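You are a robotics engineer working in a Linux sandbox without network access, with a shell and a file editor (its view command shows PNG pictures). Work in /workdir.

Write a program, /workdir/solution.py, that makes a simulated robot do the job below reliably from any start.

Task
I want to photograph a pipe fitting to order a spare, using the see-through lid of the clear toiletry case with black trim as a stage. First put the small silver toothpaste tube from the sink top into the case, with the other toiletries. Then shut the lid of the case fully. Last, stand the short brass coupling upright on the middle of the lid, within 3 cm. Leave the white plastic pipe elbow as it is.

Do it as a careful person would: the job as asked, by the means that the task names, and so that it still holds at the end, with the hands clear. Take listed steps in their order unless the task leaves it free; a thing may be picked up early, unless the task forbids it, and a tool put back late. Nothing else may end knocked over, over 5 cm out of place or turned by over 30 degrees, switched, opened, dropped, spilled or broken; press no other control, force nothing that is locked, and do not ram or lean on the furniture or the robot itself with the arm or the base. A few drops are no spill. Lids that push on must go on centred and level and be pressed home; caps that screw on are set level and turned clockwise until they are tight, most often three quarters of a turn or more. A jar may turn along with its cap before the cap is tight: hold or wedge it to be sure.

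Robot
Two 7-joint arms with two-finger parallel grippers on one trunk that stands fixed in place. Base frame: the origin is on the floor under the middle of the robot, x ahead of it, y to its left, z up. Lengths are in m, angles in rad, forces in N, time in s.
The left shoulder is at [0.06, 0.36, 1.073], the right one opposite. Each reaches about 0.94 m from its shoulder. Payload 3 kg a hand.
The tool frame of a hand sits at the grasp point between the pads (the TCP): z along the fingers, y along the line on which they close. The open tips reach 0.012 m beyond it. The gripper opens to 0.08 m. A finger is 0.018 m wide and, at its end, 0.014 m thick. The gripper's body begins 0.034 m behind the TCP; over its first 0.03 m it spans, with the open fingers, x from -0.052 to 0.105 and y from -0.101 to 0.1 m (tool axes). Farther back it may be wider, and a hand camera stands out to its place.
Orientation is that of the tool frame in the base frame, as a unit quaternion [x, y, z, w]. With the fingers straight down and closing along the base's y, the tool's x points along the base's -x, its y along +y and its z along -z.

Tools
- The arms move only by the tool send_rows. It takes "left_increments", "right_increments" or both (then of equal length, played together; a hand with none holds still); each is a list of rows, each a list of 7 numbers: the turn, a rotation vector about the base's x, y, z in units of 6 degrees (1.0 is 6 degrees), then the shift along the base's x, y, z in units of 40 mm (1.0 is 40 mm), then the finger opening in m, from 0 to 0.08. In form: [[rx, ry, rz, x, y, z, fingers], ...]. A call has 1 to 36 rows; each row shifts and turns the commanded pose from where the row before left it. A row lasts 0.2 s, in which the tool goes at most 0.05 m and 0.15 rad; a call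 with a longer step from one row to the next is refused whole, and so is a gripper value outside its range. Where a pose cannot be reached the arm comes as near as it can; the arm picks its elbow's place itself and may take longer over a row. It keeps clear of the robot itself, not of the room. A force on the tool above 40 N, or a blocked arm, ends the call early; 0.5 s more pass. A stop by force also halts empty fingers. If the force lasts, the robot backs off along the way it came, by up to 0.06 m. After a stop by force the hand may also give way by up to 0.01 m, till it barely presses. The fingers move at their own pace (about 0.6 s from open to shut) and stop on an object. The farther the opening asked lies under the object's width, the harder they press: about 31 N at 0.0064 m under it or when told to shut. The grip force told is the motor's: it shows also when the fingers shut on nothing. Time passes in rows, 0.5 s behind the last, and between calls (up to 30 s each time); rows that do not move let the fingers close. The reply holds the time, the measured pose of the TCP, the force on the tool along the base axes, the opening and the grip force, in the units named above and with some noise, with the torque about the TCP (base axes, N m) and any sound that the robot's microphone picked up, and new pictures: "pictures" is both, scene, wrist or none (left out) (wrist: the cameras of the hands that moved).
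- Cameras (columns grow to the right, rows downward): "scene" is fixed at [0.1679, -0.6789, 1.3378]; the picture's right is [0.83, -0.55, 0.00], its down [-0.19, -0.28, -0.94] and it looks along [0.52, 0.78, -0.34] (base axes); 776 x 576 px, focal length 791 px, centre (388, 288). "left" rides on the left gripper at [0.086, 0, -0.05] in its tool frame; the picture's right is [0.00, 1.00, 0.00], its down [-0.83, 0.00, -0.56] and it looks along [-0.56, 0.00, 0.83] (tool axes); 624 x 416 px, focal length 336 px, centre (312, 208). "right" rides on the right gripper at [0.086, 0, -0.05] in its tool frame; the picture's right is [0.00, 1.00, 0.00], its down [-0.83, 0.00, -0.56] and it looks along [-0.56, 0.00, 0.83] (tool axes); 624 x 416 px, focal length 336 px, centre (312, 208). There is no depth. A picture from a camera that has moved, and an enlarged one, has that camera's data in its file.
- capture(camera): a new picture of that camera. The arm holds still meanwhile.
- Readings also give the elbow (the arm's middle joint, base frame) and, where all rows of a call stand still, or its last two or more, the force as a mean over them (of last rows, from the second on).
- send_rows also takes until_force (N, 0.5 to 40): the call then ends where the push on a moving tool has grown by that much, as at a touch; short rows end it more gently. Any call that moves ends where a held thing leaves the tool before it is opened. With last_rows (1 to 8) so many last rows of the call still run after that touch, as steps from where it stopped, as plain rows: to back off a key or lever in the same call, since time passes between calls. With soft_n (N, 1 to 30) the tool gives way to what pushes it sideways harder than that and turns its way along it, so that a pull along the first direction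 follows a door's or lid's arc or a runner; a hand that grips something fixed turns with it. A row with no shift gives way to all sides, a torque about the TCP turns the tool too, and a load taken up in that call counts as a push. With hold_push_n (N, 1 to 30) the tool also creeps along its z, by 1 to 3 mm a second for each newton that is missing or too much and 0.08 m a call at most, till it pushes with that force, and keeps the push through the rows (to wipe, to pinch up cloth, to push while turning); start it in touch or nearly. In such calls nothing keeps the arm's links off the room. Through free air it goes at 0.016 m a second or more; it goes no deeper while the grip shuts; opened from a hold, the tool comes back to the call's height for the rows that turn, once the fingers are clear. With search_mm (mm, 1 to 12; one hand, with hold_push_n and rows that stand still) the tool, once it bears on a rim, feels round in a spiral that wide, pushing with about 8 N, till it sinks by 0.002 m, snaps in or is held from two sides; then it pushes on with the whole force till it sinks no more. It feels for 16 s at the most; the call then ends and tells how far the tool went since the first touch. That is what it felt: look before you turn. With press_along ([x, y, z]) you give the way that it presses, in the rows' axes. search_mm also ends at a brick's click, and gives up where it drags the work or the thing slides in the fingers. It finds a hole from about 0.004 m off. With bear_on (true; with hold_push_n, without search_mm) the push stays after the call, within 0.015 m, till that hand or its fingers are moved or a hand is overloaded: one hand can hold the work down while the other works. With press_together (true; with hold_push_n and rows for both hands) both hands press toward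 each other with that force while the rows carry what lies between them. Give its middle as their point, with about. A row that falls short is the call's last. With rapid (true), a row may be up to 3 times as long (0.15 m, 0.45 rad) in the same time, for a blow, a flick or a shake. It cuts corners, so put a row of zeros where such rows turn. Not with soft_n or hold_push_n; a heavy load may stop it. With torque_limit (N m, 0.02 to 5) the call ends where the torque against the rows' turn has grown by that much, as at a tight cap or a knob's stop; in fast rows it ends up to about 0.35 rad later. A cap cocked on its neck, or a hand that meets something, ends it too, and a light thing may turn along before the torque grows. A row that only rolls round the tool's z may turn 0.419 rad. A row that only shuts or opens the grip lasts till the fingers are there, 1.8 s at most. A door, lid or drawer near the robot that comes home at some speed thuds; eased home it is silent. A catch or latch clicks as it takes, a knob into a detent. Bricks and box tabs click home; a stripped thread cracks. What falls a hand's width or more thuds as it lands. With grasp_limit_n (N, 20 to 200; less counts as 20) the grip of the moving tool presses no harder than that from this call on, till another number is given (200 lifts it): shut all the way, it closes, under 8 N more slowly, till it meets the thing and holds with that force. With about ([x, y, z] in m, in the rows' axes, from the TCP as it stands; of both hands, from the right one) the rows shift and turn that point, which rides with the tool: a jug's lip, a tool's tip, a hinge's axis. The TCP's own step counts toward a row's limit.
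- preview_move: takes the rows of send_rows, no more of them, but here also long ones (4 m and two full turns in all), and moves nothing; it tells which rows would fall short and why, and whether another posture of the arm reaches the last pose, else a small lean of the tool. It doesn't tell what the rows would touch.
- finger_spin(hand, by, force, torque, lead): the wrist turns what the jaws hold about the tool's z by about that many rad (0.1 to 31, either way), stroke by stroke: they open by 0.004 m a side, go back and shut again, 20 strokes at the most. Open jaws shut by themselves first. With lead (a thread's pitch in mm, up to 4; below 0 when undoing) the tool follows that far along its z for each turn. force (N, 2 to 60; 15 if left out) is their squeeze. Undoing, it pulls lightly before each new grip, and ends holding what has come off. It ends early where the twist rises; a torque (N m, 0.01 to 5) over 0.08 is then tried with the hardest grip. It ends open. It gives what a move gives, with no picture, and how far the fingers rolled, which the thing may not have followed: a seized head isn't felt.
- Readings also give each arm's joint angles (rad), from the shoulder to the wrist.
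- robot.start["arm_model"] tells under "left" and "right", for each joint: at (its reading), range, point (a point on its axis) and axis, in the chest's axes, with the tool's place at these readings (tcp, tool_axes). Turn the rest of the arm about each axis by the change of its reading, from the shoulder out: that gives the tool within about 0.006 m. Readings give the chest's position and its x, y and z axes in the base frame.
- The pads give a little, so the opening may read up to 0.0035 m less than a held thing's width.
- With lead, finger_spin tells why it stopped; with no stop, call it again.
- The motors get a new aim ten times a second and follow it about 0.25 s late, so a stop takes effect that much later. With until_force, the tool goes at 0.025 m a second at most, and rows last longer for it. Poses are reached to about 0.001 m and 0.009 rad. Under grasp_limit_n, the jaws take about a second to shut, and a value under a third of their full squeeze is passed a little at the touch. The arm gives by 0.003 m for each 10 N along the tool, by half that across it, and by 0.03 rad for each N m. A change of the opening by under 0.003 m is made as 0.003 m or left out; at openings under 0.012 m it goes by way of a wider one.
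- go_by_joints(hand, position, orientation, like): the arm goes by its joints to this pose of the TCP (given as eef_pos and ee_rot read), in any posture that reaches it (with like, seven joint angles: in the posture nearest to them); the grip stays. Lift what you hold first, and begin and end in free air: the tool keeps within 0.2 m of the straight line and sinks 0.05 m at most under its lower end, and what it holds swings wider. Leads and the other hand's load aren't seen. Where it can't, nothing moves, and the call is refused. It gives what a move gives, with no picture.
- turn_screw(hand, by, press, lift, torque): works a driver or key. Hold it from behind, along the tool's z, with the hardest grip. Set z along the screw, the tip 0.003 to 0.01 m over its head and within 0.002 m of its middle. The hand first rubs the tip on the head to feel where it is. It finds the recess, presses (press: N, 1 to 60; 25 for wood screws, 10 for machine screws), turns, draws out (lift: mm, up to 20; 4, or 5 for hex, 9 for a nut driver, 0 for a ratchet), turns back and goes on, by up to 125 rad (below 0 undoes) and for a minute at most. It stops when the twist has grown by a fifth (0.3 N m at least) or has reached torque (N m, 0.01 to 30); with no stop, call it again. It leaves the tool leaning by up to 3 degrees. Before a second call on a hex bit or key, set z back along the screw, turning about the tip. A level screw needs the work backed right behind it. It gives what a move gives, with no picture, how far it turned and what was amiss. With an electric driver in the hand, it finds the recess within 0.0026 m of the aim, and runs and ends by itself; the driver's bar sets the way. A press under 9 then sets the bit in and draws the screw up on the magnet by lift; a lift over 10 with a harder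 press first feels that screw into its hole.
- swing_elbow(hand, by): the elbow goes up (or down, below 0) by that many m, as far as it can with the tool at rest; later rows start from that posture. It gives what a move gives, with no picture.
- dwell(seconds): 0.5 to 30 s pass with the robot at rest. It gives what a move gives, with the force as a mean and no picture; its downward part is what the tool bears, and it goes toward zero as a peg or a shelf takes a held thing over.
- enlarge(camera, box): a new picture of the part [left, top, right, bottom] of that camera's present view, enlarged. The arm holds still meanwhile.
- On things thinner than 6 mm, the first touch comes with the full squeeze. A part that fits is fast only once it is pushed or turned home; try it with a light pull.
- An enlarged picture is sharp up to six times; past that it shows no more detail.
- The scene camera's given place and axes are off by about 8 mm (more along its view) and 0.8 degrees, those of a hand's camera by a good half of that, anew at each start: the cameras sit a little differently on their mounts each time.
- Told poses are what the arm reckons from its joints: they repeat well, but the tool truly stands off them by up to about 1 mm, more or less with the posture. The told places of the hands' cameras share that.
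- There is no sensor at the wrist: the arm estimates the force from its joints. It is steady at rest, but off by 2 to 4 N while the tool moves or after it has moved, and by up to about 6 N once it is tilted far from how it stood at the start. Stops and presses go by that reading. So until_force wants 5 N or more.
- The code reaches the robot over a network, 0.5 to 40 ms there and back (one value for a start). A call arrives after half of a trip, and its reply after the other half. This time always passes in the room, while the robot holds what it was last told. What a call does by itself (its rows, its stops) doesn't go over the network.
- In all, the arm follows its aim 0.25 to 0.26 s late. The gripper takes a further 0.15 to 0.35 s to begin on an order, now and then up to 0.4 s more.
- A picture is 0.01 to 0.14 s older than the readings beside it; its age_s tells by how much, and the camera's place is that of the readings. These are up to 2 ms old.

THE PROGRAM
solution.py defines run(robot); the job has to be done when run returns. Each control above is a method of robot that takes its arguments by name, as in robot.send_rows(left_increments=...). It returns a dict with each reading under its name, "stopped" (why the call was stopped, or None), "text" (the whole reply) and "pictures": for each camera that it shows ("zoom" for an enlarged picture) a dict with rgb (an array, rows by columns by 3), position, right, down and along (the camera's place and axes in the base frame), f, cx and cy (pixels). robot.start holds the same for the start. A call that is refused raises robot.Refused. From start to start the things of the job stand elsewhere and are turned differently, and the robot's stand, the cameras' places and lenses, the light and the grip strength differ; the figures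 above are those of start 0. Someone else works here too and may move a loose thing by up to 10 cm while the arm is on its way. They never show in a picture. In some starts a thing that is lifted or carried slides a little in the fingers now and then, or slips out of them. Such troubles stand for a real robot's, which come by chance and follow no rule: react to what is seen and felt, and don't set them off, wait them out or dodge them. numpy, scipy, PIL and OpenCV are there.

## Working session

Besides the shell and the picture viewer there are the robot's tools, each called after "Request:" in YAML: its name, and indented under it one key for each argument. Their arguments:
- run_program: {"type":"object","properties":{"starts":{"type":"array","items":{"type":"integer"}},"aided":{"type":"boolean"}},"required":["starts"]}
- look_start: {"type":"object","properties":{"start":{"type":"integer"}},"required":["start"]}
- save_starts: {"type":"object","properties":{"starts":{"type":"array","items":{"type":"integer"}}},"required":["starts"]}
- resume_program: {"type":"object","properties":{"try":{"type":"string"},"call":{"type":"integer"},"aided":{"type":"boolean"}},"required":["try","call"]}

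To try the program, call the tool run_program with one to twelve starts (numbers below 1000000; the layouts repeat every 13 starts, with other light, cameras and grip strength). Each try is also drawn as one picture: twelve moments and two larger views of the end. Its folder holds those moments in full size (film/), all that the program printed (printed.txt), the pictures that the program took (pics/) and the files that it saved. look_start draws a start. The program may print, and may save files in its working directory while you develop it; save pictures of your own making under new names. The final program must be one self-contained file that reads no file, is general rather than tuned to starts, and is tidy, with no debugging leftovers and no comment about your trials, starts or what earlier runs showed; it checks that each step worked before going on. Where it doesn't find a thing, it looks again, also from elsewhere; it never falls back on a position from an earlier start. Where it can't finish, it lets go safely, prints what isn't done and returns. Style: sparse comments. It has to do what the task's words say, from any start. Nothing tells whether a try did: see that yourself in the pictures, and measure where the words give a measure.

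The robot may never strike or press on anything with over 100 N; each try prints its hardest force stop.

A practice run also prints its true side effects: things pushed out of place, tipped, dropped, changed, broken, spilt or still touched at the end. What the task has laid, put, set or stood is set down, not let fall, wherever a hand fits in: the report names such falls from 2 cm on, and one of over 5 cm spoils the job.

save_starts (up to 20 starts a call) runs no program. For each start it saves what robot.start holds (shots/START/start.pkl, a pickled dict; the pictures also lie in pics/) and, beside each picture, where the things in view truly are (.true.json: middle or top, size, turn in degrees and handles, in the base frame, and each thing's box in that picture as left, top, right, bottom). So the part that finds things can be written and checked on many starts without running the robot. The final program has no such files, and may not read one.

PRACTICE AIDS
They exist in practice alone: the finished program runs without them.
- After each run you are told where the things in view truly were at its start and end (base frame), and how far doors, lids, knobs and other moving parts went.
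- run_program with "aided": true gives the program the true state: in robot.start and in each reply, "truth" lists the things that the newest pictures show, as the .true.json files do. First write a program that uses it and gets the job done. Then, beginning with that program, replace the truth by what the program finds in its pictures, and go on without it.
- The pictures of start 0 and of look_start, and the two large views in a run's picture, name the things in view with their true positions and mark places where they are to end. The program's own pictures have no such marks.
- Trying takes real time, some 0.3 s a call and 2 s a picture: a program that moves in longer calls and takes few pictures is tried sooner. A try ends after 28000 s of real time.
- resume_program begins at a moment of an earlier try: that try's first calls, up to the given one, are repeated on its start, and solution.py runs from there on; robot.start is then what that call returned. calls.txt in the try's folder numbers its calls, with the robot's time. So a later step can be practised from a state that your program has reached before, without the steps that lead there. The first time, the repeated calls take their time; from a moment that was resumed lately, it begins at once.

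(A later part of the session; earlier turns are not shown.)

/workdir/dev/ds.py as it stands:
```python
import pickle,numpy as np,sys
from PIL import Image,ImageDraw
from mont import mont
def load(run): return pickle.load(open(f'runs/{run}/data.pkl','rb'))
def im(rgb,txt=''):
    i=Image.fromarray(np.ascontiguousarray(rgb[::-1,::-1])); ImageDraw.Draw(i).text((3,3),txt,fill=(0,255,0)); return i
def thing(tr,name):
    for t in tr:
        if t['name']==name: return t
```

```bash
cd /workdir && cat dev/vis.py; cat dev/env.py
```

```text
def sample(image, pixels, border=cv2.BORDER_REPLICATE):
    grid = np.asarray(pixels, np.float32)
    grid = grid.reshape(-1, grid.shape[-2], 2)
    return cv2.remap(image, grid, None, cv2.INTER_LINEAR, borderMode=border).reshape(pixels.shape[:-1] + image.shape[2:])


def normalised(vectors):
    return vectors / (np.linalg.norm(vectors, axis=-1, keepdims=True) + 1e-12)


def climb(score, start, steps, widths):
    """Maximises score(x, edge width), from wide edges to sharp ones."""
    x = np.array(start, float)
    for width in widths:
        simplex = np.vstack([np.zeros(len(x)), np.eye(len(x))]) * width
        best = minimize(lambda d: -score(x + d * steps, width), simplex[0], method='Nelder-Mead',
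                        options={'initial_simplex': simplex, 'xatol': 0.08 * width, 'fatol': 1, 'maxfev': 300})
        x = x + best.x * steps
    return x, -best.fun


def dark(view):
    grey = view.rgb.astype(np.float32) @ np.float32([0.45, 0.4, 0.15])
    return -np.log(grey + 0.1 * np.percentile(grey, 75))


def dark_lines(view):
    size = np.ones((31, 31), np.uint8)
    lines = np.clip(cv2.morphologyEx(view.map(dark, 1.0), cv2.MORPH_TOPHAT, size), 0, 0.8)
    return lines - cv2.blur(lines, (41, 41))


class View:
    """A hand camera's picture; mount corrects the camera's told place (shift and turn in its own axes)."""

    def __init__(self, picture, mount, opening):
        self.opening = opening
        self.rgb = np.asarray(picture['rgb'])
        self.f, self.centre = picture['f'], np.array([picture['cx'], picture['cy']]) - 0.5
        told = np.array([picture['right'], picture['down'], picture['along']]).T
        self.told = np.array(picture['position']), Rot.from_matrix(told).as_matrix()
        self.maps, self.widths, self.cover = {}, {}, None
        self.remount(mount)

    def remount(self, mount):
        self.mount = mount
        self.eye = self.told[0] + self.told[1] @ mount[:3]
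        self.axes = self.told[1] @ turn(mount[3:])

    def depth(self, points):
        return (points - self.eye) @ self.axes[:, 2]

    def pixels(self, points):
        local = (points - self.eye) @ self.axes
        return local[..., :2] / np.maximum(local[..., 2:], 0.01) * self.f + self.centre

    def rays(self, pixels):
        flat = (np.asarray(pixels, float) - self.centre) / self.f
        rays = np.concatenate([flat, np.ones_like(flat[..., :1])], -1) @ self.axes.T
        return rays / np.linalg.norm(rays, axis=-1, keepdims=True)

    def free(self):
        """1 where the picture shows the room, 0 on the hand's own fingers."""
        if 'free' not in self.maps:
            R = self.told[1] @ CAM_AXES.T
            hidden = np.zeros(self.rgb.shape[:2], np.uint8)
            for finger in hand_parts(self.opening)[-2:]:
                outline = self.pixels(self.told[0] + (finger - CAM_AT) @ R.T)
                cv2.fillConvexPoly(hidden, cv2.convexHull(outline.astype(np.int32)), 1)
            self.maps['free'] = 1 - cv2.dilate(hidden, np.ones((21, 21), np.uint8)).astype(np.float32)
        return self.maps['free']

    def map(self, kind, blur=0.0):
        if (kind, blur) not in self.maps:
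            self.maps[kind, blur] = cv2.GaussianBlur(self.map(kind), (0, 0), blur) if blur else kind(self)
        return self.maps[kind, blur]

    def past(self, case):
        """The same view, blind to whatever shows in or through the case."""
        view = copy.copy(self)
        view.cover = self.free().copy()
        points = case.cloud(0)
        points = points[self.depth(points) > 0.02]
        if len(points):
            cv2.fillConvexPoly(view.cover, cv2.convexHull(self.pixels(points).astype(np.int32)), 0)
        return view

    def from_hand(self):
        """The same view in the hand's frame, with nothing masked."""
        view = copy.copy(self)
        view.told, view.cover = (DOWN @ CAM_AT, DOWN @ CAM_AXES), np.ones(self.rgb.shape[:2], np.float32)
        view.remount(self.mount)
        return view

    def sees(self, pixels):
        return sample(self.free() if self.cover is None else self.cover, pixels, cv2.BORDER_CONSTANT)

    def contrast(self, kind, edge, outward, width):
        """How much more of the kind lies just inside each edge point than just outside it, from -1 to 1."""
        image = self.map(kind, 0.6 * width)
        step = sample(image, edge - outward * width) - sample(image, edge + outward * width)
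        return step / np.sqrt(step ** 2 + 0.25)

    def features(self):
        if 'features' not in self.maps:
            grey = cv2.cvtColor(self.rgb, cv2.COLOR_RGB2GRAY)
            mask = np.full(grey.shape, 255, np.uint8)
            mask[int(0.7 * len(mask)):] = 0
            keys, words = cv2.SIFT_create(1500, contrastThreshold=0.015).detectAndCompute(grey, mask)
            self.maps['features'] = np.array([k.pt for k in keys]) - 0.25, words
        return self.maps['features']


def tip_edges(opening):
    """Points on the outline of the black fingertips, each with a point just outside it, in the camera's axes."""
    edges = [((8.8, 9.4, 8), (8.8, 9.4, -4.7), (0, 1, 0)), ((6.3, 8, -6.2), (-4.2, 8, -6.2), (0, 1, 0)),
             ((7.8, 2, 10.2), (7.8, 7.4, 10.2), (0, 0, 1))]
    points = np.hstack([[np.linspace(a, b, 6), np.linspace(a, b, 6) + out] for a, b, out in edges]) * MM
    points[..., 1] += opening / 2
    return np.hstack([points, points * [1, -1, 1]]) @ CAM_AXES


def shared_features(views):
    pairs = []
    for i, a in enumerate(views):
        for b in views[:i]:
            (pa, wa), (pb, wb) = a.features(), b.features()
            if np.linalg.norm(a.eye - b.eye) < 0.03 or min(len(pa), len(pb)) < 2:
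                continue
            good = [m for m, n in cv2.BFMatcher().knnMatch(wa, wb, k=2) if m.distance < 0.8 * n.distance]
            if good:
                pairs.append((a, b, pa[[m.queryIdx for m in good]], pb[[m.trainIdx for m in good]]))
    return pairs


def calibrate(views):
    """The camera's mount error: its shift from where the fingertips show, its turn from features seen twice."""
    told, pairs = -CAM_AT @ CAM_AXES, shared_features(views)
    tips, image = tip_edges(np.mean([v.opening for v in views])), np.mean([v.map(dark) for v in views], 0)

    def tip_match(tcp, width):
        local = tips @ turn(spin) + np.reshape(tcp, (-1, 1, 1, 3))
        edge, outside = np.moveaxis(local[..., :2] / local[..., 2:] * views[0].f + views[0].centre, 1, 0)
        outward, smooth = normalised(outside - edge) * width, cv2.GaussianBlur(image, (0, 0), 0.5 * width)
        return np.clip(sample(smooth, edge - outward) - sample(smooth, edge + outward), -1, 1).mean(-1)

    def misses(spin):
        for view in views:
            view.remount(np.r_[told - turn(spin) @ tcp, spin])
        out = [spin / 0.03]
        for a, b, pa, pb in pairs:
            ra, rb, base = a.rays(pa), b.rays(pb), unit(b.eye - a.eye)
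            na, nb = np.cross(base, ra), np.cross(base, rb)
            out.append((na * rb).sum(1) / np.sqrt((na ** 2 + nb ** 2).sum(1)) * a.f)
        return np.concatenate(out)

    spin = np.zeros(3)
    places = told + np.array(corners(*[np.linspace(-0.021, 0.021, 29)] * 3))
    tcp = places[tip_match(places, 5).argmax()]
    for scale in (6, 3, 1, 0.4):
        tcp, _ = climb(lambda x, width: tip_match(x, width)[0], tcp, np.full(3, 0.0003), [np.clip(scale, 1.3, 3)])
        spin = least_squares(misses, spin, loss='cauchy', f_scale=scale, x_scale=0.005).x
    misses(spin)
    return np.r_[told - turn(spin) @ tcp, spin]


def polyline(points, n):
    points = np.array(points, float)
    run = np.r_[0, np.cumsum(np.linalg.norm(np.diff(points, axis=0), axis=1))]
    return np.array([np.interp(np.linspace(0, run[-1], n), run, c) for c in points.T]).T


def arch(half, n):
    return polyline([(a, -v, h) for a, v, h in half[:0:-1]] + half, n)


def trim_model():
    """The black trim as rows of: point, tangent, half width across a flat strap, rod radius, on the lid."""
    post = [(34, 90.5, -2), (36.5, 93.5, -12), (38.3, 96.5, -25), (39.7, 98.5, -40), (40.5, 99.5, -55),
            (40.5, 99.3, -70), (39, 97, -85)]
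    rail = [(0, 22), (40, 22), (60, 21), (70, 19), (78, 15), (84, 10), (90, 1)]
    handle = [(81, 0, -9), (80, 20, -8), (78, 35, -5), (75.5, 50, 0), (73, 62, 6)]
    pieces = [(polyline([(side * u - 33.5, end * v, z) for u, v, z in post], 14), 0, 2.7, 0)
              for side in (1, -1) for end in (1, -1)]
    pieces += [(polyline([(-33.3, end * 96.5, -4), (-33.3, end * 99.5, -45)], 7), 10, 0.5, 0) for end in (1, -1)]
    pieces += [(arch([(a, v, h) for v, h in rail], 32), flat, rod, 1)
               for a, flat, rod in ((-0.5, 0, 2.7), (68, 0, 2.7), (33.7, 10, 0.5))]
    pieces.append((arch(handle, 20), 0, 5, 1))
    return np.vstack([np.c_[line, normalised(np.gradient(line, axis=0)), np.tile(rest, (len(line), 1))]
                      for line, *rest in pieces])


TRIM = trim_model()


def trim_of(case):
    def place(points):
        return np.where(TRIM[:, 8:] > 0, case.on_lid(*points.T), case.at(*points.T))

    middle = place(TRIM[:, :3])
    return middle, place(TRIM[:, :3] + TRIM[:, 3:6]), place(TRIM[:, :3] + TRIM[:, 6:7] * [1, 0, 0]) - middle


def trim_match(case, views, width):
    """Contrast along both edges of the trim, summed for each model point, and how often each was in view."""
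    middle, ahead, across = trim_of(case)
    match = seen = 0
    for view in views:
        at, onward, one, other = view.pixels(np.array([middle, ahead, middle + across, middle - across]))
        normal = normalised(onward - at) @ [[0, 1], [-1, 0]]
        rod = TRIM[:, 7] * MM * view.f / np.maximum(view.depth(middle), 0.03)
        half = (abs(((one - other) * normal).sum(1)) / 2 + rod)[:, None]
        at = (one + other) / 2
        edges = np.array([at + normal * half, at - normal * half])
        weight = view.sees(at)
        match = match + view.contrast(dark, edges, np.array([normal, -normal]), width).mean(0) * weight
        seen = seen + weight
    return match, seen


def fit_case(case, views, widths=(5, 2.5, 1.2)):
    def score(x, width):
        return trim_match(Case(x[:3], x[3], x[4]), views, width)[0].sum()

    x, _ = climb(score, [*case.hinge, case.yaw, case.angle], np.array([MM, MM, MM, 0.012, 0.015]), widths)
    case = Case(x[:3], x[3], x[4])
    match, seen = trim_match(case, views, 1.5)
    case.match = match.sum() / max(seen.sum(), 0.6 * len(TRIM))
    return case


def search_case(views, angle):
    """Slides the trim model through the space in front of the robot and fits the likeliest places."""
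    cell, low, size = 0.005, np.array([0.3, -0.4, 0.7]), np.array([140, 170, 90])
    grid = low + cell * np.moveaxis(np.indices(size, dtype=np.float32), 0, -1)
    volume = np.zeros(size, np.float32)
    for view in views:
        pixels = view.pixels(grid)
        volume += sample(view.map(dark_lines, 2.0), pixels) * view.sees(pixels)
    found = []
    for yaw in rad(np.arange(-48, 49, 4)):
        cells = np.round(trim_of(Case(np.zeros(3), yaw, angle))[0][::2] / cell).astype(int)
        first = cells.min(0)
        n = size - (cells.max(0) - first)
        total = sum(volume[i:i + n[0], j:j + n[1], k:k + n[2]] for i, j, k in cells - first)
        best = np.unravel_index(total.argmax(), total.shape)
        found.append((total[best], Case(low + cell * (best - first), yaw, angle)))
    found.sort(key=lambda f: -f[0])
    return max((fit_case(case, views) for _, case in found[:3]), key=lambda case: case.match)
import sys,time,glob;sys.path.insert(0,'dev')
exec(open('dev/base.py').read()+open('dev/vis.py').read()+open('dev/things.py').read())
from ds import *;import tl
np.set_printoptions(precision=1,suppress=True,linewidth=200)
MOUNT=pickle.load(open('dev/mounts2.pkl','rb'))
def views(run):
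    if run not in MOUNT: MOUNT[run]=pickle.load(open(f'runs/{run}/mount.pkl','rb'))
    D=load(run); out=[]; T={}
    for tag,pic,p,R,op,tr in D:
        v=View(pic,MOUNT[run],op); T=dict(T); T.update({t['name']:t for t in tr}); v.T=T; v.seen={t['name'] for t in tr}; v.tag,v.p,v.R,v.op=tag,p,R,op; v.run=run; out.append(v)
    return out
RUNS=[f'012_start{s}' if s else '011_start0' for s in range(13)]
def tcase(v):
    l=v.T['clear toiletry case lid']; return Case(l['pivot'],(heading(l['axis'])-np.pi/2+rad(v.T['clear toiletry case']['yaw']+90))/2,rad(l['now']))

def cerr(c,t): return np.r_[t.local(c.hinge),np.degrees([c.yaw-t.yaw,c.angle-t.angle])]
def sview(s,m): return View(tl.start(s)['pictures']['right'],m,0.08)
def ttube(v): t=v.T['travel toothpaste']; return Tube([*t['centre'],rad(t['yaw']),0])
def tcoup(v): t=v.T['brass coupling']; return Coupling([*t['centre'],0,np.pi/2])
def terr(a,t): return np.r_[(a.middle-t.middle)@turn(UP*t.yaw)*1000,(np.degrees(a.yaw-t.yaw)+180)%360-180,np.degrees(a.pitch)]
def outside(case):
    def f(P):
        l=case.local(P); return ~((abs(l[...,0]+33)<42)&(abs(l[...,1])<100)&(l[...,2]>-100))
    return f
def draw(v,things,crop=None):
    I=np.ascontiguousarray(v.rgb)
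    I=I.copy()
    for t in things:
        for shape in [t.shape]+([t.cap,t.face] if isinstance(t,Tube) else [t.bore]):
            r=cv2.convexHull(v.pixels(t.middle+shape@t.axes.T).astype(np.float32))
            cv2.polylines(I,[np.round(r*8).astype(np.int32)],True,(0,255,0),1,cv2.LINE_AA,3)
    return im(I,v.tag)

def zoom(v,things,c,r,size=400):
    u,w=v.pixels(np.array(c)).round().astype(int); I=cv2.copyMakeBorder(v.rgb,900,900,900,900,0)[w+900-r:w+900+r,u+900-r:u+900+r]
    S=size/(2*r); I=cv2.resize(np.clip(I*1.4,0,255).astype(np.uint8),(size,size),interpolation=cv2.INTER_CUBIC)
    for t,col in zip(things,[(0,255,0),(255,0,0)]):
        for shape in [t.shape]+([t.cap,t.face] if isinstance(t,Tube) else [t.bore]):
            p=(v.pixels(t.middle+shape@t.axes.T)-[u-r,w-r]+0.5)*S-0.5
            cv2.polylines(I,[np.round(cv2.convexHull(p.astype(np.float32))*8).astype(np.int32)],True,col,1,cv2.LINE_AA,3)
    return Image.fromarray(I)
```

Request:
run_program:
  starts: [3,8,11]
  aided: true

```text
start 3: the program ran to its end; ended at 148 s after 102 calls; force stops 0; side effects: none; picture: runs/016_start3/film.png
truly, at the start (base frame, m): travel toothpaste middle [0.553, 0.001, 0.855], turned 152.0 degrees; clear toiletry case middle [0.715, 0.002, 0.907], turned -77.0 degrees; clear toiletry case lid middle [0.754, 0.034, 0.993], turned to 92.3 degrees (shut 0.0, open 95.0); brass coupling middle [0.441, -0.032, 0.861], turned -137.0 degrees; soap dispenser pump middle [0.756, 0.462, 1.002], slid to -0.0 (shut 0.0, open 0.014); sink hot tap middle [0.782, 0.315, 0.927], turned to 0.0 degrees (shut 0.0, open 80.0); bathroom window middle [0.906, -0.183, 1.246], slid to 0.0 (shut 0.0, open 0.46); sink cold tap middle [0.782, 0.196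, 0.927], turned to 0.0 degrees (shut 0.0, open 80.0); soap dispenser middle [0.764, 0.457, 0.919], turned -125.0 degrees; oval sponge middle [0.773, 0.381, 0.877]; palm brush middle [0.762, 0.529, 0.902], turned -90.0 degrees; air freshener can button middle [0.403, -0.507, 0.968], slid to -0.0 (shut 0.0, open 0.004); plastic pipe elbow middle [0.542, 0.514, 0.855], turned -90.0 degrees; small hairbrush middle [0.687, 0.007, 0.9], turned -78.0 degrees; artificial boxwood middle [0.411, -0.326, 0.824], turned -95.0 degrees
truly, at the end (base frame, m): travel toothpaste middle [0.728, 0.023, 0.925], turned -75.0 degrees; clear toiletry case middle [0.721, 0.003, 0.907], turned -77.0 degrees; clear toiletry case lid middle [0.714, 0.025, 0.967], turned to -0.0 degrees (shut 0.0, open 95.0); brass coupling middle [0.714, 0.022, 0.996], turned -132.0 degrees; bathroom window middle [0.906, -0.183, 1.246], slid to 0.0 (shut 0.0, open 0.46); small hairbrush middle [0.692, 0.009, 0.9], turned -78.0 degrees; toothbrush case middle [0.724, 0.029, 0.889], turned -73.0 degrees; travel spray middle [0.694, 0.017, 0.876], turned -73.0 degrees; sink cold tap middle [0.782, 0.196, 0.927], turned to 0.0 degrees (shut 0.0, open 80.0); shower curtain middle [0.322, 0.651, 1.049], its own corners [[0.019, 0.652, 0.171], [0.655, 0.637, 0.171], [0.63, 0.677, 1.93], [0.05, 0.717, 1.93]], 3% lying open; pop-up rod middle [0.808, 0.256, 0.926], slid to -0.0 (shut 0.0, open 0.03)
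truly, parts that move: clear toiletry case lid turns from 0 (shut) to 95 (open) degrees: 92.3 at the start, -0 to 92.4 on the way, -0 at the end; soap dispenser pump slides from 0 (shut) to 14 (open) mm: -0 at the start, -0 to -0 on the way, -0 at the end; sink hot tap turns from 0 (shut) to 80 (open) degrees: 0 at the start, 0 to 0 on the way, 0 at the end; bathroom window slides from 0 (shut) to 460 (open) mm: 0 at the start, 0 to 0 on the way, 0 at the end; sink cold tap turns from 0 (shut) to 80 (open) degrees: 0 at the start, 0 to 0 on the way, 0 at the end; air freshener can button slides from 0 (shut) to 4 (open) mm: -0 at the start, -0 to -0 on the way, -0 at the end; pop-up rod slides from 0 (shut) to 30 (open) mm: -0 at the start, -0 to -0 on the way, -0 at the end; pop-up stopper slides from 0 (shut) to 12 (open) mm: 0 at the start, 0 to 0 on the way, 0 at the end

start 8: the program ran to its end; ended at 33 s after 22 calls; force stops 0; side effects: none; picture: runs/016_start8/film.png
truly, at the start (base frame, m): travel toothpaste middle [0.639, 0.042, 0.855], turned -60.0 degrees; clear toiletry case middle [0.765, 0.052, 0.907], turned -77.0 degrees; clear toiletry case lid middle [0.804, 0.084, 0.993], turned to 92.3 degrees (shut 0.0, open 95.0); brass coupling middle [0.506, 0.076, 0.861], turned 158.0 degrees; small hairbrush middle [0.737, 0.057, 0.9], turned -78.0 degrees; sink cold tap middle [0.832, 0.247, 0.927], turned to 0.0 degrees (shut 0.0, open 80.0); travel spray middle [0.738, 0.066, 0.876], turned -73.0 degrees; toothbrush case middle [0.768, 0.077, 0.889], turned -72.0 degrees; sink hot tap middle [0.832, 0.365, 0.927], turned to 0.0 degrees (shut 0.0, open 80.0); pop-up rod middle [0.858, 0.306, 0.926], slid to -0.0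 (shut 0.0, open 0.03); soap dispenser pump middle [0.806, 0.512, 1.002], slid to -0.0 (shut 0.0, open 0.014)
truly, at the end (base frame, m): travel toothpaste middle [0.639, 0.042, 0.855], turned -60.0 degrees; clear toiletry case middle [0.765, 0.052, 0.907], turned -77.0 degrees; clear toiletry case lid middle [0.804, 0.084, 0.993], turned to 92.3 degrees (shut 0.0, open 95.0); brass coupling middle [0.506, 0.076, 0.861], turned 158.0 degrees; small hairbrush middle [0.737, 0.057, 0.9], turned -78.0 degrees; travel spray middle [0.738, 0.066, 0.876], turned -73.0 degrees; toothbrush case middle [0.768, 0.077, 0.889], turned -72.0 degrees; sink cold tap middle [0.832, 0.247, 0.927], turned to 0.0 degrees (shut 0.0, open 80.0); artificial cactus middle [0.476, -0.196, 0.872], turned -94.0 degrees; artificial boxwood middle [0.461, -0.276, 0.824], turned -94.0 degrees; shower curtain middle [0.372, 0.702, 1.049], its own corners [[0.069, 0.702, 0.171], [0.705, 0.687, 0.171], [0.68, 0.727, 1.93], [0.1, 0.767, 1.93]], 3% lying open; seagrass basket middle [0.477, -0.266, 0.807], turned -94.0 degrees; bathroom window middle [0.956, -0.133, 1.246], slid to 0.0 (shut 0.0, open 0.46); sink hot tap middle [0.832, 0.365, 0.927], turned to 0.0 degrees (shut 0.0, open 80.0); pop-up stopper middle [0.645, 0.3, 0.734], slid to 0.0 (shut 0.0, open 0.012)
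truly, parts that move: clear toiletry case lid turns from 0 (shut) to 95 (open) degrees: 92.3 at the start, 92.3 to 92.3 on the way, 92.3 at the end; sink cold tap turns from 0 (shut) to 80 (open) degrees: 0 at the start, 0 to 0 on the way, 0 at the end; sink hot tap turns from 0 (shut) to 80 (open) degrees: 0 at the start, 0 to 0 on the way, 0 at the end; pop-up rod slides from 0 (shut) to 30 (open) mm: -0 at the start, -0 to -0 on the way, -0 at the end; soap dispenser pump slides from 0 (shut) to 14 (open) mm: -0 at the start, -0 to -0 on the way, -0 at the end; bathroom window slides from 0 (shut) to 460 (open) mm: 0 at the start, 0 to 0 on the way, 0 at the end; air freshener can button slides from 0 (shut) to 4 (open) mm: -0 at the start, -0 to -0 on the way, -0 at the end; pop-up stopper slides from 0 (shut) to 12 (open) mm: 0 at the start, 0 to 0 on the way, 0 at the end
Not done: put the tube into the case, shut the lid, stand the coupling on the lid (there is no room to grip the toothpaste tube).

start 11: the program ran to its end; ended at 208 s after 144 calls; force stops 0; side effects: none; picture: runs/016_start11/film.png
truly, at the start (base frame, m): travel toothpaste middle [0.539, -0.005, 0.855], turned -25.0 degrees; clear toiletry case middle [0.715, 0.002, 0.907], turned -77.0 degrees; clear toiletry case lid middle [0.754, 0.034, 0.993], turned to 92.3 degrees (shut 0.0, open 95.0); brass coupling middle [0.645, 0.017, 0.861], turned -100.0 degrees; bathroom window middle [0.906, -0.183, 1.246], slid to 0.0 (shut 0.0, open 0.46); soap dispenser pump middle [0.756, 0.462, 1.002], slid to -0.0 (shut 0.0, open 0.014); sink hot tap middle [0.782, 0.315, 0.927], turned to 0.0 degrees (shut 0.0, open 80.0); sink cold tap middle [0.782, 0.196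, 0.927], turned to 0.0 degrees (shut 0.0, open 80.0); pop-up rod middle [0.808, 0.256, 0.926], slid to -0.0 (shut 0.0, open 0.03); soap dispenser middle [0.764, 0.457, 0.919], turned -125.0 degrees
truly, at the end (base frame, m): travel toothpaste middle [0.729, 0.03, 0.925], turned 101.0 degrees; clear toiletry case middle [0.72, 0.005, 0.907], turned -77.0 degrees; clear toiletry case lid middle [0.713, 0.027, 0.967], turned to -0.0 degrees (shut 0.0, open 95.0); brass coupling middle [0.711, 0.026, 0.996], turned -98.0 degrees; bathroom window middle [0.906, -0.183, 1.246], slid to 0.0 (shut 0.0, open 0.46); small hairbrush middle [0.692, 0.011, 0.9], turned -78.0 degrees; toothbrush case middle [0.725, 0.031, 0.889], turned -73.0 degrees; travel spray middle [0.693, 0.019, 0.876], turned -73.0 degrees; sink cold tap middle [0.782, 0.196, 0.927], turned to 0.0 degrees (shut 0.0, open 80.0); shower curtain middle [0.322, 0.651, 1.049], its own corners [[0.019, 0.652, 0.171], [0.655, 0.637, 0.171], [0.63, 0.677, 1.93], [0.05, 0.717, 1.93]], 3% lying open; pop-up rod middle [0.808, 0.256, 0.926], slid to -0.0 (shut 0.0, open 0.03)
truly, parts that move: clear toiletry case lid turns from 0 (shut) to 95 (open) degrees: 92.3 at the start, -0 to 92.4 on the way, -0 at the end; bathroom window slides from 0 (shut) to 460 (open) mm: 0 at the start, 0 to 0 on the way, 0 at the end; soap dispenser pump slides from 0 (shut) to 14 (open) mm: -0 at the start, -0 to -0 on the way, -0 at the end; sink hot tap turns from 0 (shut) to 80 (open) degrees: 0 at the start, 0 to 0 on the way, 0 at the end; sink cold tap turns from 0 (shut) to 80 (open) degrees: 0 at the start, 0 to 0 on the way, 0 at the end; pop-up rod slides from 0 (shut) to 30 (open) mm: -0 at the start, -0 to -0 on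 the way, -0 at the end; pop-up stopper slides from 0 (shut) to 12 (open) mm: 0 at the start, 0 to 0 on the way, 0 at the end; right vanity door turns from 0 (shut) to 105 (open) degrees: 0 at the start, 0 to 0 on the way, 0 at the end
```

```bash
cd /workdir && cut -c1-230 runs/016_start8/log.txt | tail -40
```

```text
toothpaste [0.639, 0.042, 0.855] -60.0 0 | case [0.765, 0.052, 0.907] -77.0 0 | lid 92.3 [0.794, 0.079, 0.957] | coupling [0.506, 0.076, 0.861] 158.0 0
  1.9 survey                   [0.3999 0.3801 1.3198] t0 y0 F[ 0. -0. -1.] op 0.08  
  4.0 look_over<search_for_case [ 0.5134 -0.0001  1.2225] t20 y-0 F[-2.  1. -1.] op 0.08  
      pic 0 
  7.7 look_over<search_for_case [ 0.5725 -0.102   1.1894] t13 y75 F[-4.  0.  0.] op 0.08  
      pic 1 
 11.3 case_views<find_case     [0.7379 0.0031 1.1151] t6 y71 F[-1.  0.  0.] op 0.08  
      pic 2 
 13.7 case_views<find_case     [0.6951 0.0592 1.1204] t3 y13 F[-0. -0.  0.] op 0.08  
      pic 3 
      find_case -> : case [0.7936 0.0806 0.9569] 12.8 93.2 m0.55 ERR [-0.4  1.6 -0.1] 0.9
 15.4 look_over<survey         [0.5428 0.0291 1.1394] t20 y-0 F[-2. -1. -1.] op 0.08  
      pic 4 
 18.3 look_over<survey         [ 0.5813 -0.0403  1.1145] t13 y75 F[-2.  1.  1.] op 0.08  
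      pic 5 
 20.6 look_over<find           [0.5177 0.0583 1.0046] t13 y75 F[-2.  1.  2.] op 0.08  
      pic 6 
 23.5 look_over<find           [0.512  0.0768 1.0153] t20 y0 F[-2. -1. -1.] op 0.08  
      pic 7 
      find -> True: Coupling [0.5055 0.0771 0.8621] [ 0. 90.] m0.67 ERR [-0.5  1.1  1.1]
 27.1 look_over<find           [0.6475 0.0447 0.9976] t20 y0 F[-3.  0. -1.] op 0.08  
      pic 8 
 29.9 look_over<find           [0.6388 0.0233 1.0026] t11 y72 F[-0.  1.  1.] op 0.08  
      pic 9 
      find -> True: Tube [0.6421 0.0443 0.8447] [-64.  12.] m0.40 ERR [  3.1   2.3 -10.3]
      survey -> : Coupling [0.5064 0.0781 0.8564] [ 0. 90.] m0.62 ERR [ 0.4  2.1 -4.6]
 33.1 stand_clear              [0.5886 0.0237 1.0826] t11 y72 F[-2. -0.  0.] op 0.08  
```

```bash
cd /workdir && cut -c1-250 runs/016_start3/log.txt | grep -v '^      pic [0-9]* $'
```

```text
toothpaste [0.553, 0.001, 0.855] 152.0 0 | case [0.715, 0.002, 0.907] -77.0 0 | lid 92.3 [0.744, 0.029, 0.957] | coupling [0.441, -0.032, 0.861] -137.0 0
  2.1 survey                   [0.3993 0.3809 1.3198] t0 y-0 F[-0.  1.  0.] op 0.08  
  4.2 look_over<search_for_case [0.513  0.0006 1.2225] t20 y0 F[-0. -0. -0.] op 0.08  
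  7.2 look_over<search_for_case [ 0.5722 -0.1031  1.1899] t13 y75 F[1. 0. 1.] op 0.08  
 10.3 case_views<find_case     [ 0.6887 -0.0493  1.1155] t5 y70 F[1. 2. 2.] op 0.08  
 12.7 case_views<find_case     [0.6456 0.0057 1.1224] t3 y13 F[ 0.  0. -0.] op 0.08  
      find_case -> : case [0.7441 0.0284 0.9569] 12.7 92.3 m0.54 ERR [ 0.1 -0.6 -0.1] -0.0
 14.4 look_over<survey         [ 0.493  -0.0217  1.1386] t20 y0 F[1. 0. 1.] op 0.08  
 17.3 look_over<survey         [ 0.5324 -0.0925  1.1143] t13 y75 F[-1.  1. -0.] op 0.08  
 19.6 look_over<find           [ 0.4531 -0.0501  1.0017] t13 y75 F[-0.  0.  2.] op 0.08  
 22.6 look_over<find           [ 0.4481 -0.0325  1.0123] t20 y-0 F[ 0. -1.  0.] op 0.08  
      find -> True: Coupling [ 0.4412 -0.0323  0.8601] [ 0. 90.] m0.79 ERR [ 0.2 -0.3 -0.9]
 25.6 look_over<find           [0.5589 0.0012 1.0064] t20 y0 F[-1.  1.  1.] op 0.08  
 28.6 look_over<find           [ 0.5662 -0.0163  0.9941] t13 y76 F[-1.  0.  1.] op 0.08  
      find -> True: Tube [0.5533 0.0013 0.8535] [153.   1.] m0.42 ERR [ 0.3  0.3 -1.5]
      survey -> : Coupling [ 0.4412 -0.0322  0.8598] [ 0. 90.] m0.78 ERR [ 0.2 -0.2 -1.2]; Tube [0.553  0.0014 0.8538] [153.   0.] m0.42 ERR [-0.   0.4 -1.2]
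 34.4 close_on<pick            [0.4991 0.028  0.9589] t8 y-28 F[1. 1. 0.] op 0.0459  
      still_there -> True: Tube [0.5532 0.0012 0.8538] [152.   0.] m0.49 ERR [ 0.2  0.2 -1.2]
 37.5 close_on<pick            [0.5005 0.0286 0.8997] t8 y-27 F[1. 2. 1.] op 0.0459  
      still_there -> True: Tube [0.5536 0.0009 0.8538] [152.   0.] m0.56 ERR [ 0.6 -0.1 -1.2]
 40.0 close_on<pick            [0.5003 0.0295 0.8593] t8 y-27 F[1. 1. 1.] op 0.0459  
 41.6 close_on<pick            [0.5003 0.0295 0.8593] t8 y-27 F[1. 2. 1.] op 0.022 toothpaste [0.554, 0.001, 0.855] 152.0 0 
      close_on -> held: Tube [0.5536 0.0009 0.8538] [152.   0.] m0.56 ERR [-0.4 -0.1 -1.2]
 43.1 bring<pack_tube          [0.5253 0.0188 0.8686] t8 y-27 F[0. 2. 1.] op 0.022 INHAND [ 0. -0.  2.] exp 153 0 toothpaste [0.579, -0.009, 0.865] 153.0 0 
      has_slid -> False: held [ 59.1   0.  -14.1] m0.00
 49.4 bring<pack_tube          [ 0.6517 -0.048   1.0429] t42 y111 F[1. 1. 2.] op 0.022 INHAND [-0.  0.  1.] exp -79 46 toothpaste [0.644, 0.007, 1.019] -79.0 45 
      has_slid -> False: 
      case_unmoved -> True: 
 50.7 bring<pack_tube          [ 0.69   -0.0393  1.041 ] t42 y112 F[2. 1. 1.] op 0.022 INHAND [-1.  0.  2.] exp -79 46 toothpaste [0.682, 0.015, 1.018] -79.0 46 
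 54.0 pack_tube                [ 0.7197 -0.0325  0.9808] t42 y112 F[0. 2. 1.] op 0.022 INHAND [-0.  1.  2.] exp -79 46 toothpaste [0.711, 0.022, 0.957] -79.0 46 | lid 92.4 [0.744, 0.029, 0.957] 
 55.1 let_go<pack_tube         [ 0.7197 -0.0325  0.9808] t42 y112 F[0. 2. 1.] op 0.0291 INHAND [  3.  14. -29.] exp -79 46 toothpaste [0.722, 0.021, 0.925] -75.0 0 
 56.6 let_go<pack_tube         [ 0.685  -0.0402  1.0254] t42 y112 F[2. 1. 2.] op 0.0291  
 58.9 case_views<find_case     [ 0.6879 -0.0491  1.1155] t5 y70 F[-0.  0. -0.] op 0.0797  
 61.3 case_views<find_case     [0.6472 0.0056 1.1202] t3 y12 F[ 1.  0. -0.] op 0.0797  
      find_case -> : case [0.7439 0.0286 0.9572] 12.7 92.4 m0.53 ERR [-0.1 -0.4  0.2] 0.0
      tube_is_in -> True: 
 64.8 swing_lid<shut_lid       [0.7305 0.0218 1.0977] t22 y103 F[-0. -0.  3.] op 0.035  
      case_unmoved -> True: 
 67.5 swing_lid<shut_lid       [0.7393 0.0215 1.0459] t22 y103 F[1. 0. 2.] op 0.035  
 69.2 swing_lid<shut_lid       [0.7393 0.0215 1.0459] t22 y103 F[ 1. -0.  1.] op 0.0177 lid 91.7 [0.744, 0.029, 0.957] 
 74.5 swing_lid<shut_lid       [0.6715 0.0069 1.0074] t49 y102 F[2. 2. 4.] op 0.0158 toothpaste [0.72, 0.021, 0.925] -76.0 0 | case [0.714, 0.002, 0.908] -78.0 0 | lid 37.6 [0.742, 0.029, 0.957] 
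 75.4 swing_lid<shut_lid       [0.6711 0.0071 1.0056] t48 y103 F[0. 2. 2.] op 0.0298 toothpaste [0.721, 0.021, 0.925] -76.0 0 | case [0.714, 0.002, 0.907] -78.0 0 | lid 37.4 [0.743, 0.029, 0.957] 
 76.6 swing_lid<shut_lid       [0.6478 0.0024 1.0217] t48 y103 F[0. 1. 1.] op 0.0298  
 78.2 press_lid<shut_lid       [0.6623 0.0048 1.0323] t20 y103 F[-0. -0.  2.] op 0.0  
      case_unmoved -> True: case [0.7439 0.0286 0.9572] 12.7 38.0 m0.00 ERR [ 0.9 -0.4  0.2] 0.6
 81.3 press_lid<shut_lid       [0.6539 0.0032 0.9726] t20 y103 F[-1.  1.  2.] op 0.0 toothpaste [0.725, 0.022, 0.925] -75.0 0 | case [0.719, 0.003, 0.907] -77.0 0 | lid 2.6 [0.747, 0.03, 0.957] 
 82.4 press_lid<shut_lid       [0.654  0.0032 0.9715] t20 y103 F[-1. -0.  6.] op 0.0 lid 2.3 [0.747, 0.03, 0.957] 
 83.3 press_lid<shut_lid       [0.6549 0.0034 0.971 ] t20 y103 F[-3. -1. 10.] op 0.0 toothpaste [0.726, 0.023, 0.925] -75.0 0 | lid 2.0 [0.748, 0.03, 0.957] 
 84.5 press_lid<shut_lid       [0.6555 0.0037 0.9682] t20 y103 F[-4. -1. 14.] op 0.0 toothpaste [0.727, 0.023, 0.925] -75.0 0 | case [0.72, 0.003, 0.907] -77.0 0 | lid 0.5 [0.749, 0.03, 0.957] heard: click
 85.8 press_lid<shut_lid       [ 0.6406 -0.      1.0031] t20 y103 F[ 1. -0.  2.] op 0.0 toothpaste [0.728, 0.023, 0.925] -75.0 0 | case [0.721, 0.003, 0.907] -77.0 0 | lid -0.0 [0.749, 0.03, 0.957] 
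 87.7 case_views<find_case     [ 0.6883 -0.0498  1.1155] t6 y70 F[1. 1. 1.] op 0.0797  
 90.1 case_views<find_case     [0.6459 0.0064 1.1211] t3 y13 F[0. 1. 2.] op 0.0797  
      find_case -> : case [0.7489 0.0298 0.9565] 12.4 -0.2 m0.39 ERR [-0.1 -0.2 -0.5] -0.2
 92.8 close_on<pick            [ 0.4072 -0.0394  0.9582] t20 y12 F[-1.  0.  1.] op 0.0459  
      still_there -> True: Coupling [ 0.4413 -0.032   0.8598] [ 0. 90.] m0.76 ERR [ 0.3  0.  -1.2]
 96.0 close_on<pick            [ 0.4283 -0.0349  0.9021] t20 y13 F[-0.  1.  0.] op 0.0459  
      still_there -> True: Coupling [ 0.442  -0.0316  0.8598] [ 0. 90.] m0.76 ERR [ 1.   0.4 -1.2]
 98.4 close_on<pick            [ 0.4418 -0.0321  0.8642] t20 y13 F[0. 2. 2.] op 0.0459  
100.0 close_on<pick            [ 0.4418 -0.0321  0.8641] t20 y13 F[0. 2. 2.] op 0.0223 coupling [0.441, -0.032, 0.861] -136.0 0 
      close_on -> held: 
104.5 bring<stand_coupling     [ 0.6142 -0.      0.8743] t20 y13 F[ 1. -1.  3.] op 0.0214 INHAND [-12.   0.  -5.] exp 103 0 coupling [0.605, -0.002, 0.861] -131.0 0 
      has_slid -> True: held [-15.2   0.   -7.6] m0.89
105.7 lower<set_down           [ 0.6142 -0.      0.8743] t20 y13 F[1. 0. 3.] op 0.0214 INHAND [ 2.  0. -2.] exp 103 0  stopped in row 3 (right hand): the force on the tool changed by as much as was asked; the commanded 
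106.8 let_go<set_down          [ 0.6141 -0.      0.8742] t20 y13 F[1. 1. 3.] op 0.0465 INHAND [ 2.  0. -2.] exp 103 0  
108.3 let_go<set_down          [ 0.5903 -0.0043  0.94  ] t20 y13 F[0. 0. 1.] op 0.0465  
110.0 case_views<find_case     [0.6494 0.0082 1.1197] t3 y12 F[2. 3. 1.] op 0.08  
112.3 case_views<find_case     [ 0.6941 -0.0479  1.115 ] t6 y70 F[-0.  1.  1.] op 0.08  
      find_case -> : case [0.7493 0.03   0.9558] 12.3 -0.1 m0.39 ERR [ 0.3  0.  -1.2] -0.1
      coupling_on_lid -> : 
114.4 look_over<find           [ 0.6032 -0.0745  1.1131] t13 y75 F[1. 1. 2.] op 0.08  
117.3 look_over<find           [ 0.5631 -0.0038  1.1378] t20 y0 F[0. 0. 1.] op 0.08  
119.5 look_over<find           [ 0.6102 -0.0032  1.0144] t20 y0 F[-1. -0.  4.] op 0.08  
122.3 look_over<find           [ 0.6024 -0.0246  1.0161] t11 y72 F[1. 1. 1.] op 0.08  
      find -> True: Coupling [ 0.6051 -0.0025  0.8598] [ 0. 90.] m0.79 ERR [ 0.1 -0.5 -1.2]
125.5 close_on<pick            [ 0.5705 -0.0097  0.9582] t20 y12 F[-0.  1.  1.] op 0.0459  
      still_there -> True: Coupling [ 0.6053 -0.0023  0.8598] [ 0. 90.] m0.77 ERR [ 0.3 -0.3 -1.2]
128.7 close_on<pick            [ 0.5915 -0.005   0.9024] t20 y12 F[-1.  0.  2.] op 0.0459  
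      still_there -> True: Coupling [ 0.6054 -0.0022  0.8598] [ 0. 90.] m0.76 ERR [ 0.4 -0.2 -1.2]
131.1 close_on<pick            [ 0.6053 -0.002   0.8643] t20 y12 F[0. 0. 3.] op 0.0459  
132.7 close_on<pick            [ 0.6054 -0.002   0.8644] t20 y12 F[0. 0. 2.] op 0.022  
      close_on -> held: 
133.8 bring<stand_coupling     [0.615  0.0002 0.8744] t20 y12 F[-1.  2.  1.] op 0.022 INHAND [-1.  0.  1.] exp 102 0 coupling [0.614, 0.0, 0.871] -131.0 0 
      has_slid -> False: held [-0.4  0.  -5. ] m0.91
135.8 bring<stand_coupling     [0.6313 0.0047 1.0154] t20 y13 F[-0.  1. -0.] op 0.022 INHAND [-1. -1.  2.] exp -10 0 coupling [0.631, 0.004, 1.012] -131.0 0 
      has_slid -> False: held [-0.   0.  -5.2] m0.91
      case_unmoved -> True: 
137.8 bring<stand_coupling     [0.7152 0.0223 1.0101] t20 y12 F[-0.  0. -0.] op 0.0217 INHAND [-2. -0.  3.] exp -47 0 coupling [0.714, 0.022, 1.007] -132.0 0 
139.6 lower<stand_coupling     [0.7148 0.0222 0.9991] t20 y12 F[0. 1. 1.] op 0.0217 INHAND [-2. -0.  3.] exp -98 0 case [0.72, 0.003, 0.907] -77.0 0 | coupling [0.714, 0.022, 0.996] -132.0 0 stopped in row 5 (right hand): the force on the tool change
140.7 let_go<stand_coupling    [0.7147 0.0222 0.9991] t20 y12 F[0. 1. 0.] op 0.0459 INHAND [-2. -0.  3.] exp -98 0 case [0.721, 0.003, 0.907] -77.0 0 | coupling [0.714, 0.022, 0.996] -132.0 1 
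142.2 let_go<stand_coupling    [0.6919 0.017  1.0646] t20 y12 F[1. 0. 1.] op 0.0459  
143.3 case_views<find_case     [0.6492 0.0087 1.1199] t3 y13 F[-0.  0.  1.] op 0.0797  
145.6 case_views<find_case     [ 0.6936 -0.0477  1.114 ] t5 y70 F[ 1.  0. -0.] op 0.0797  
      find_case -> : case [0.7491 0.0295 0.956 ] 12.2 0.2 m0.40 ERR [ 0.1 -0.5 -1. ] 0.2
      coupling_on_lid -> : Coupling [0.7144 0.0211 0.9962] [ 0. 90.] m0.82 ERR [ 0.4 -0.9  0.2]
147.7 stand_clear              [ 0.644  -0.0477  1.1934] t5 y69 F[-1. -0.  1.] op 0.0797  
```

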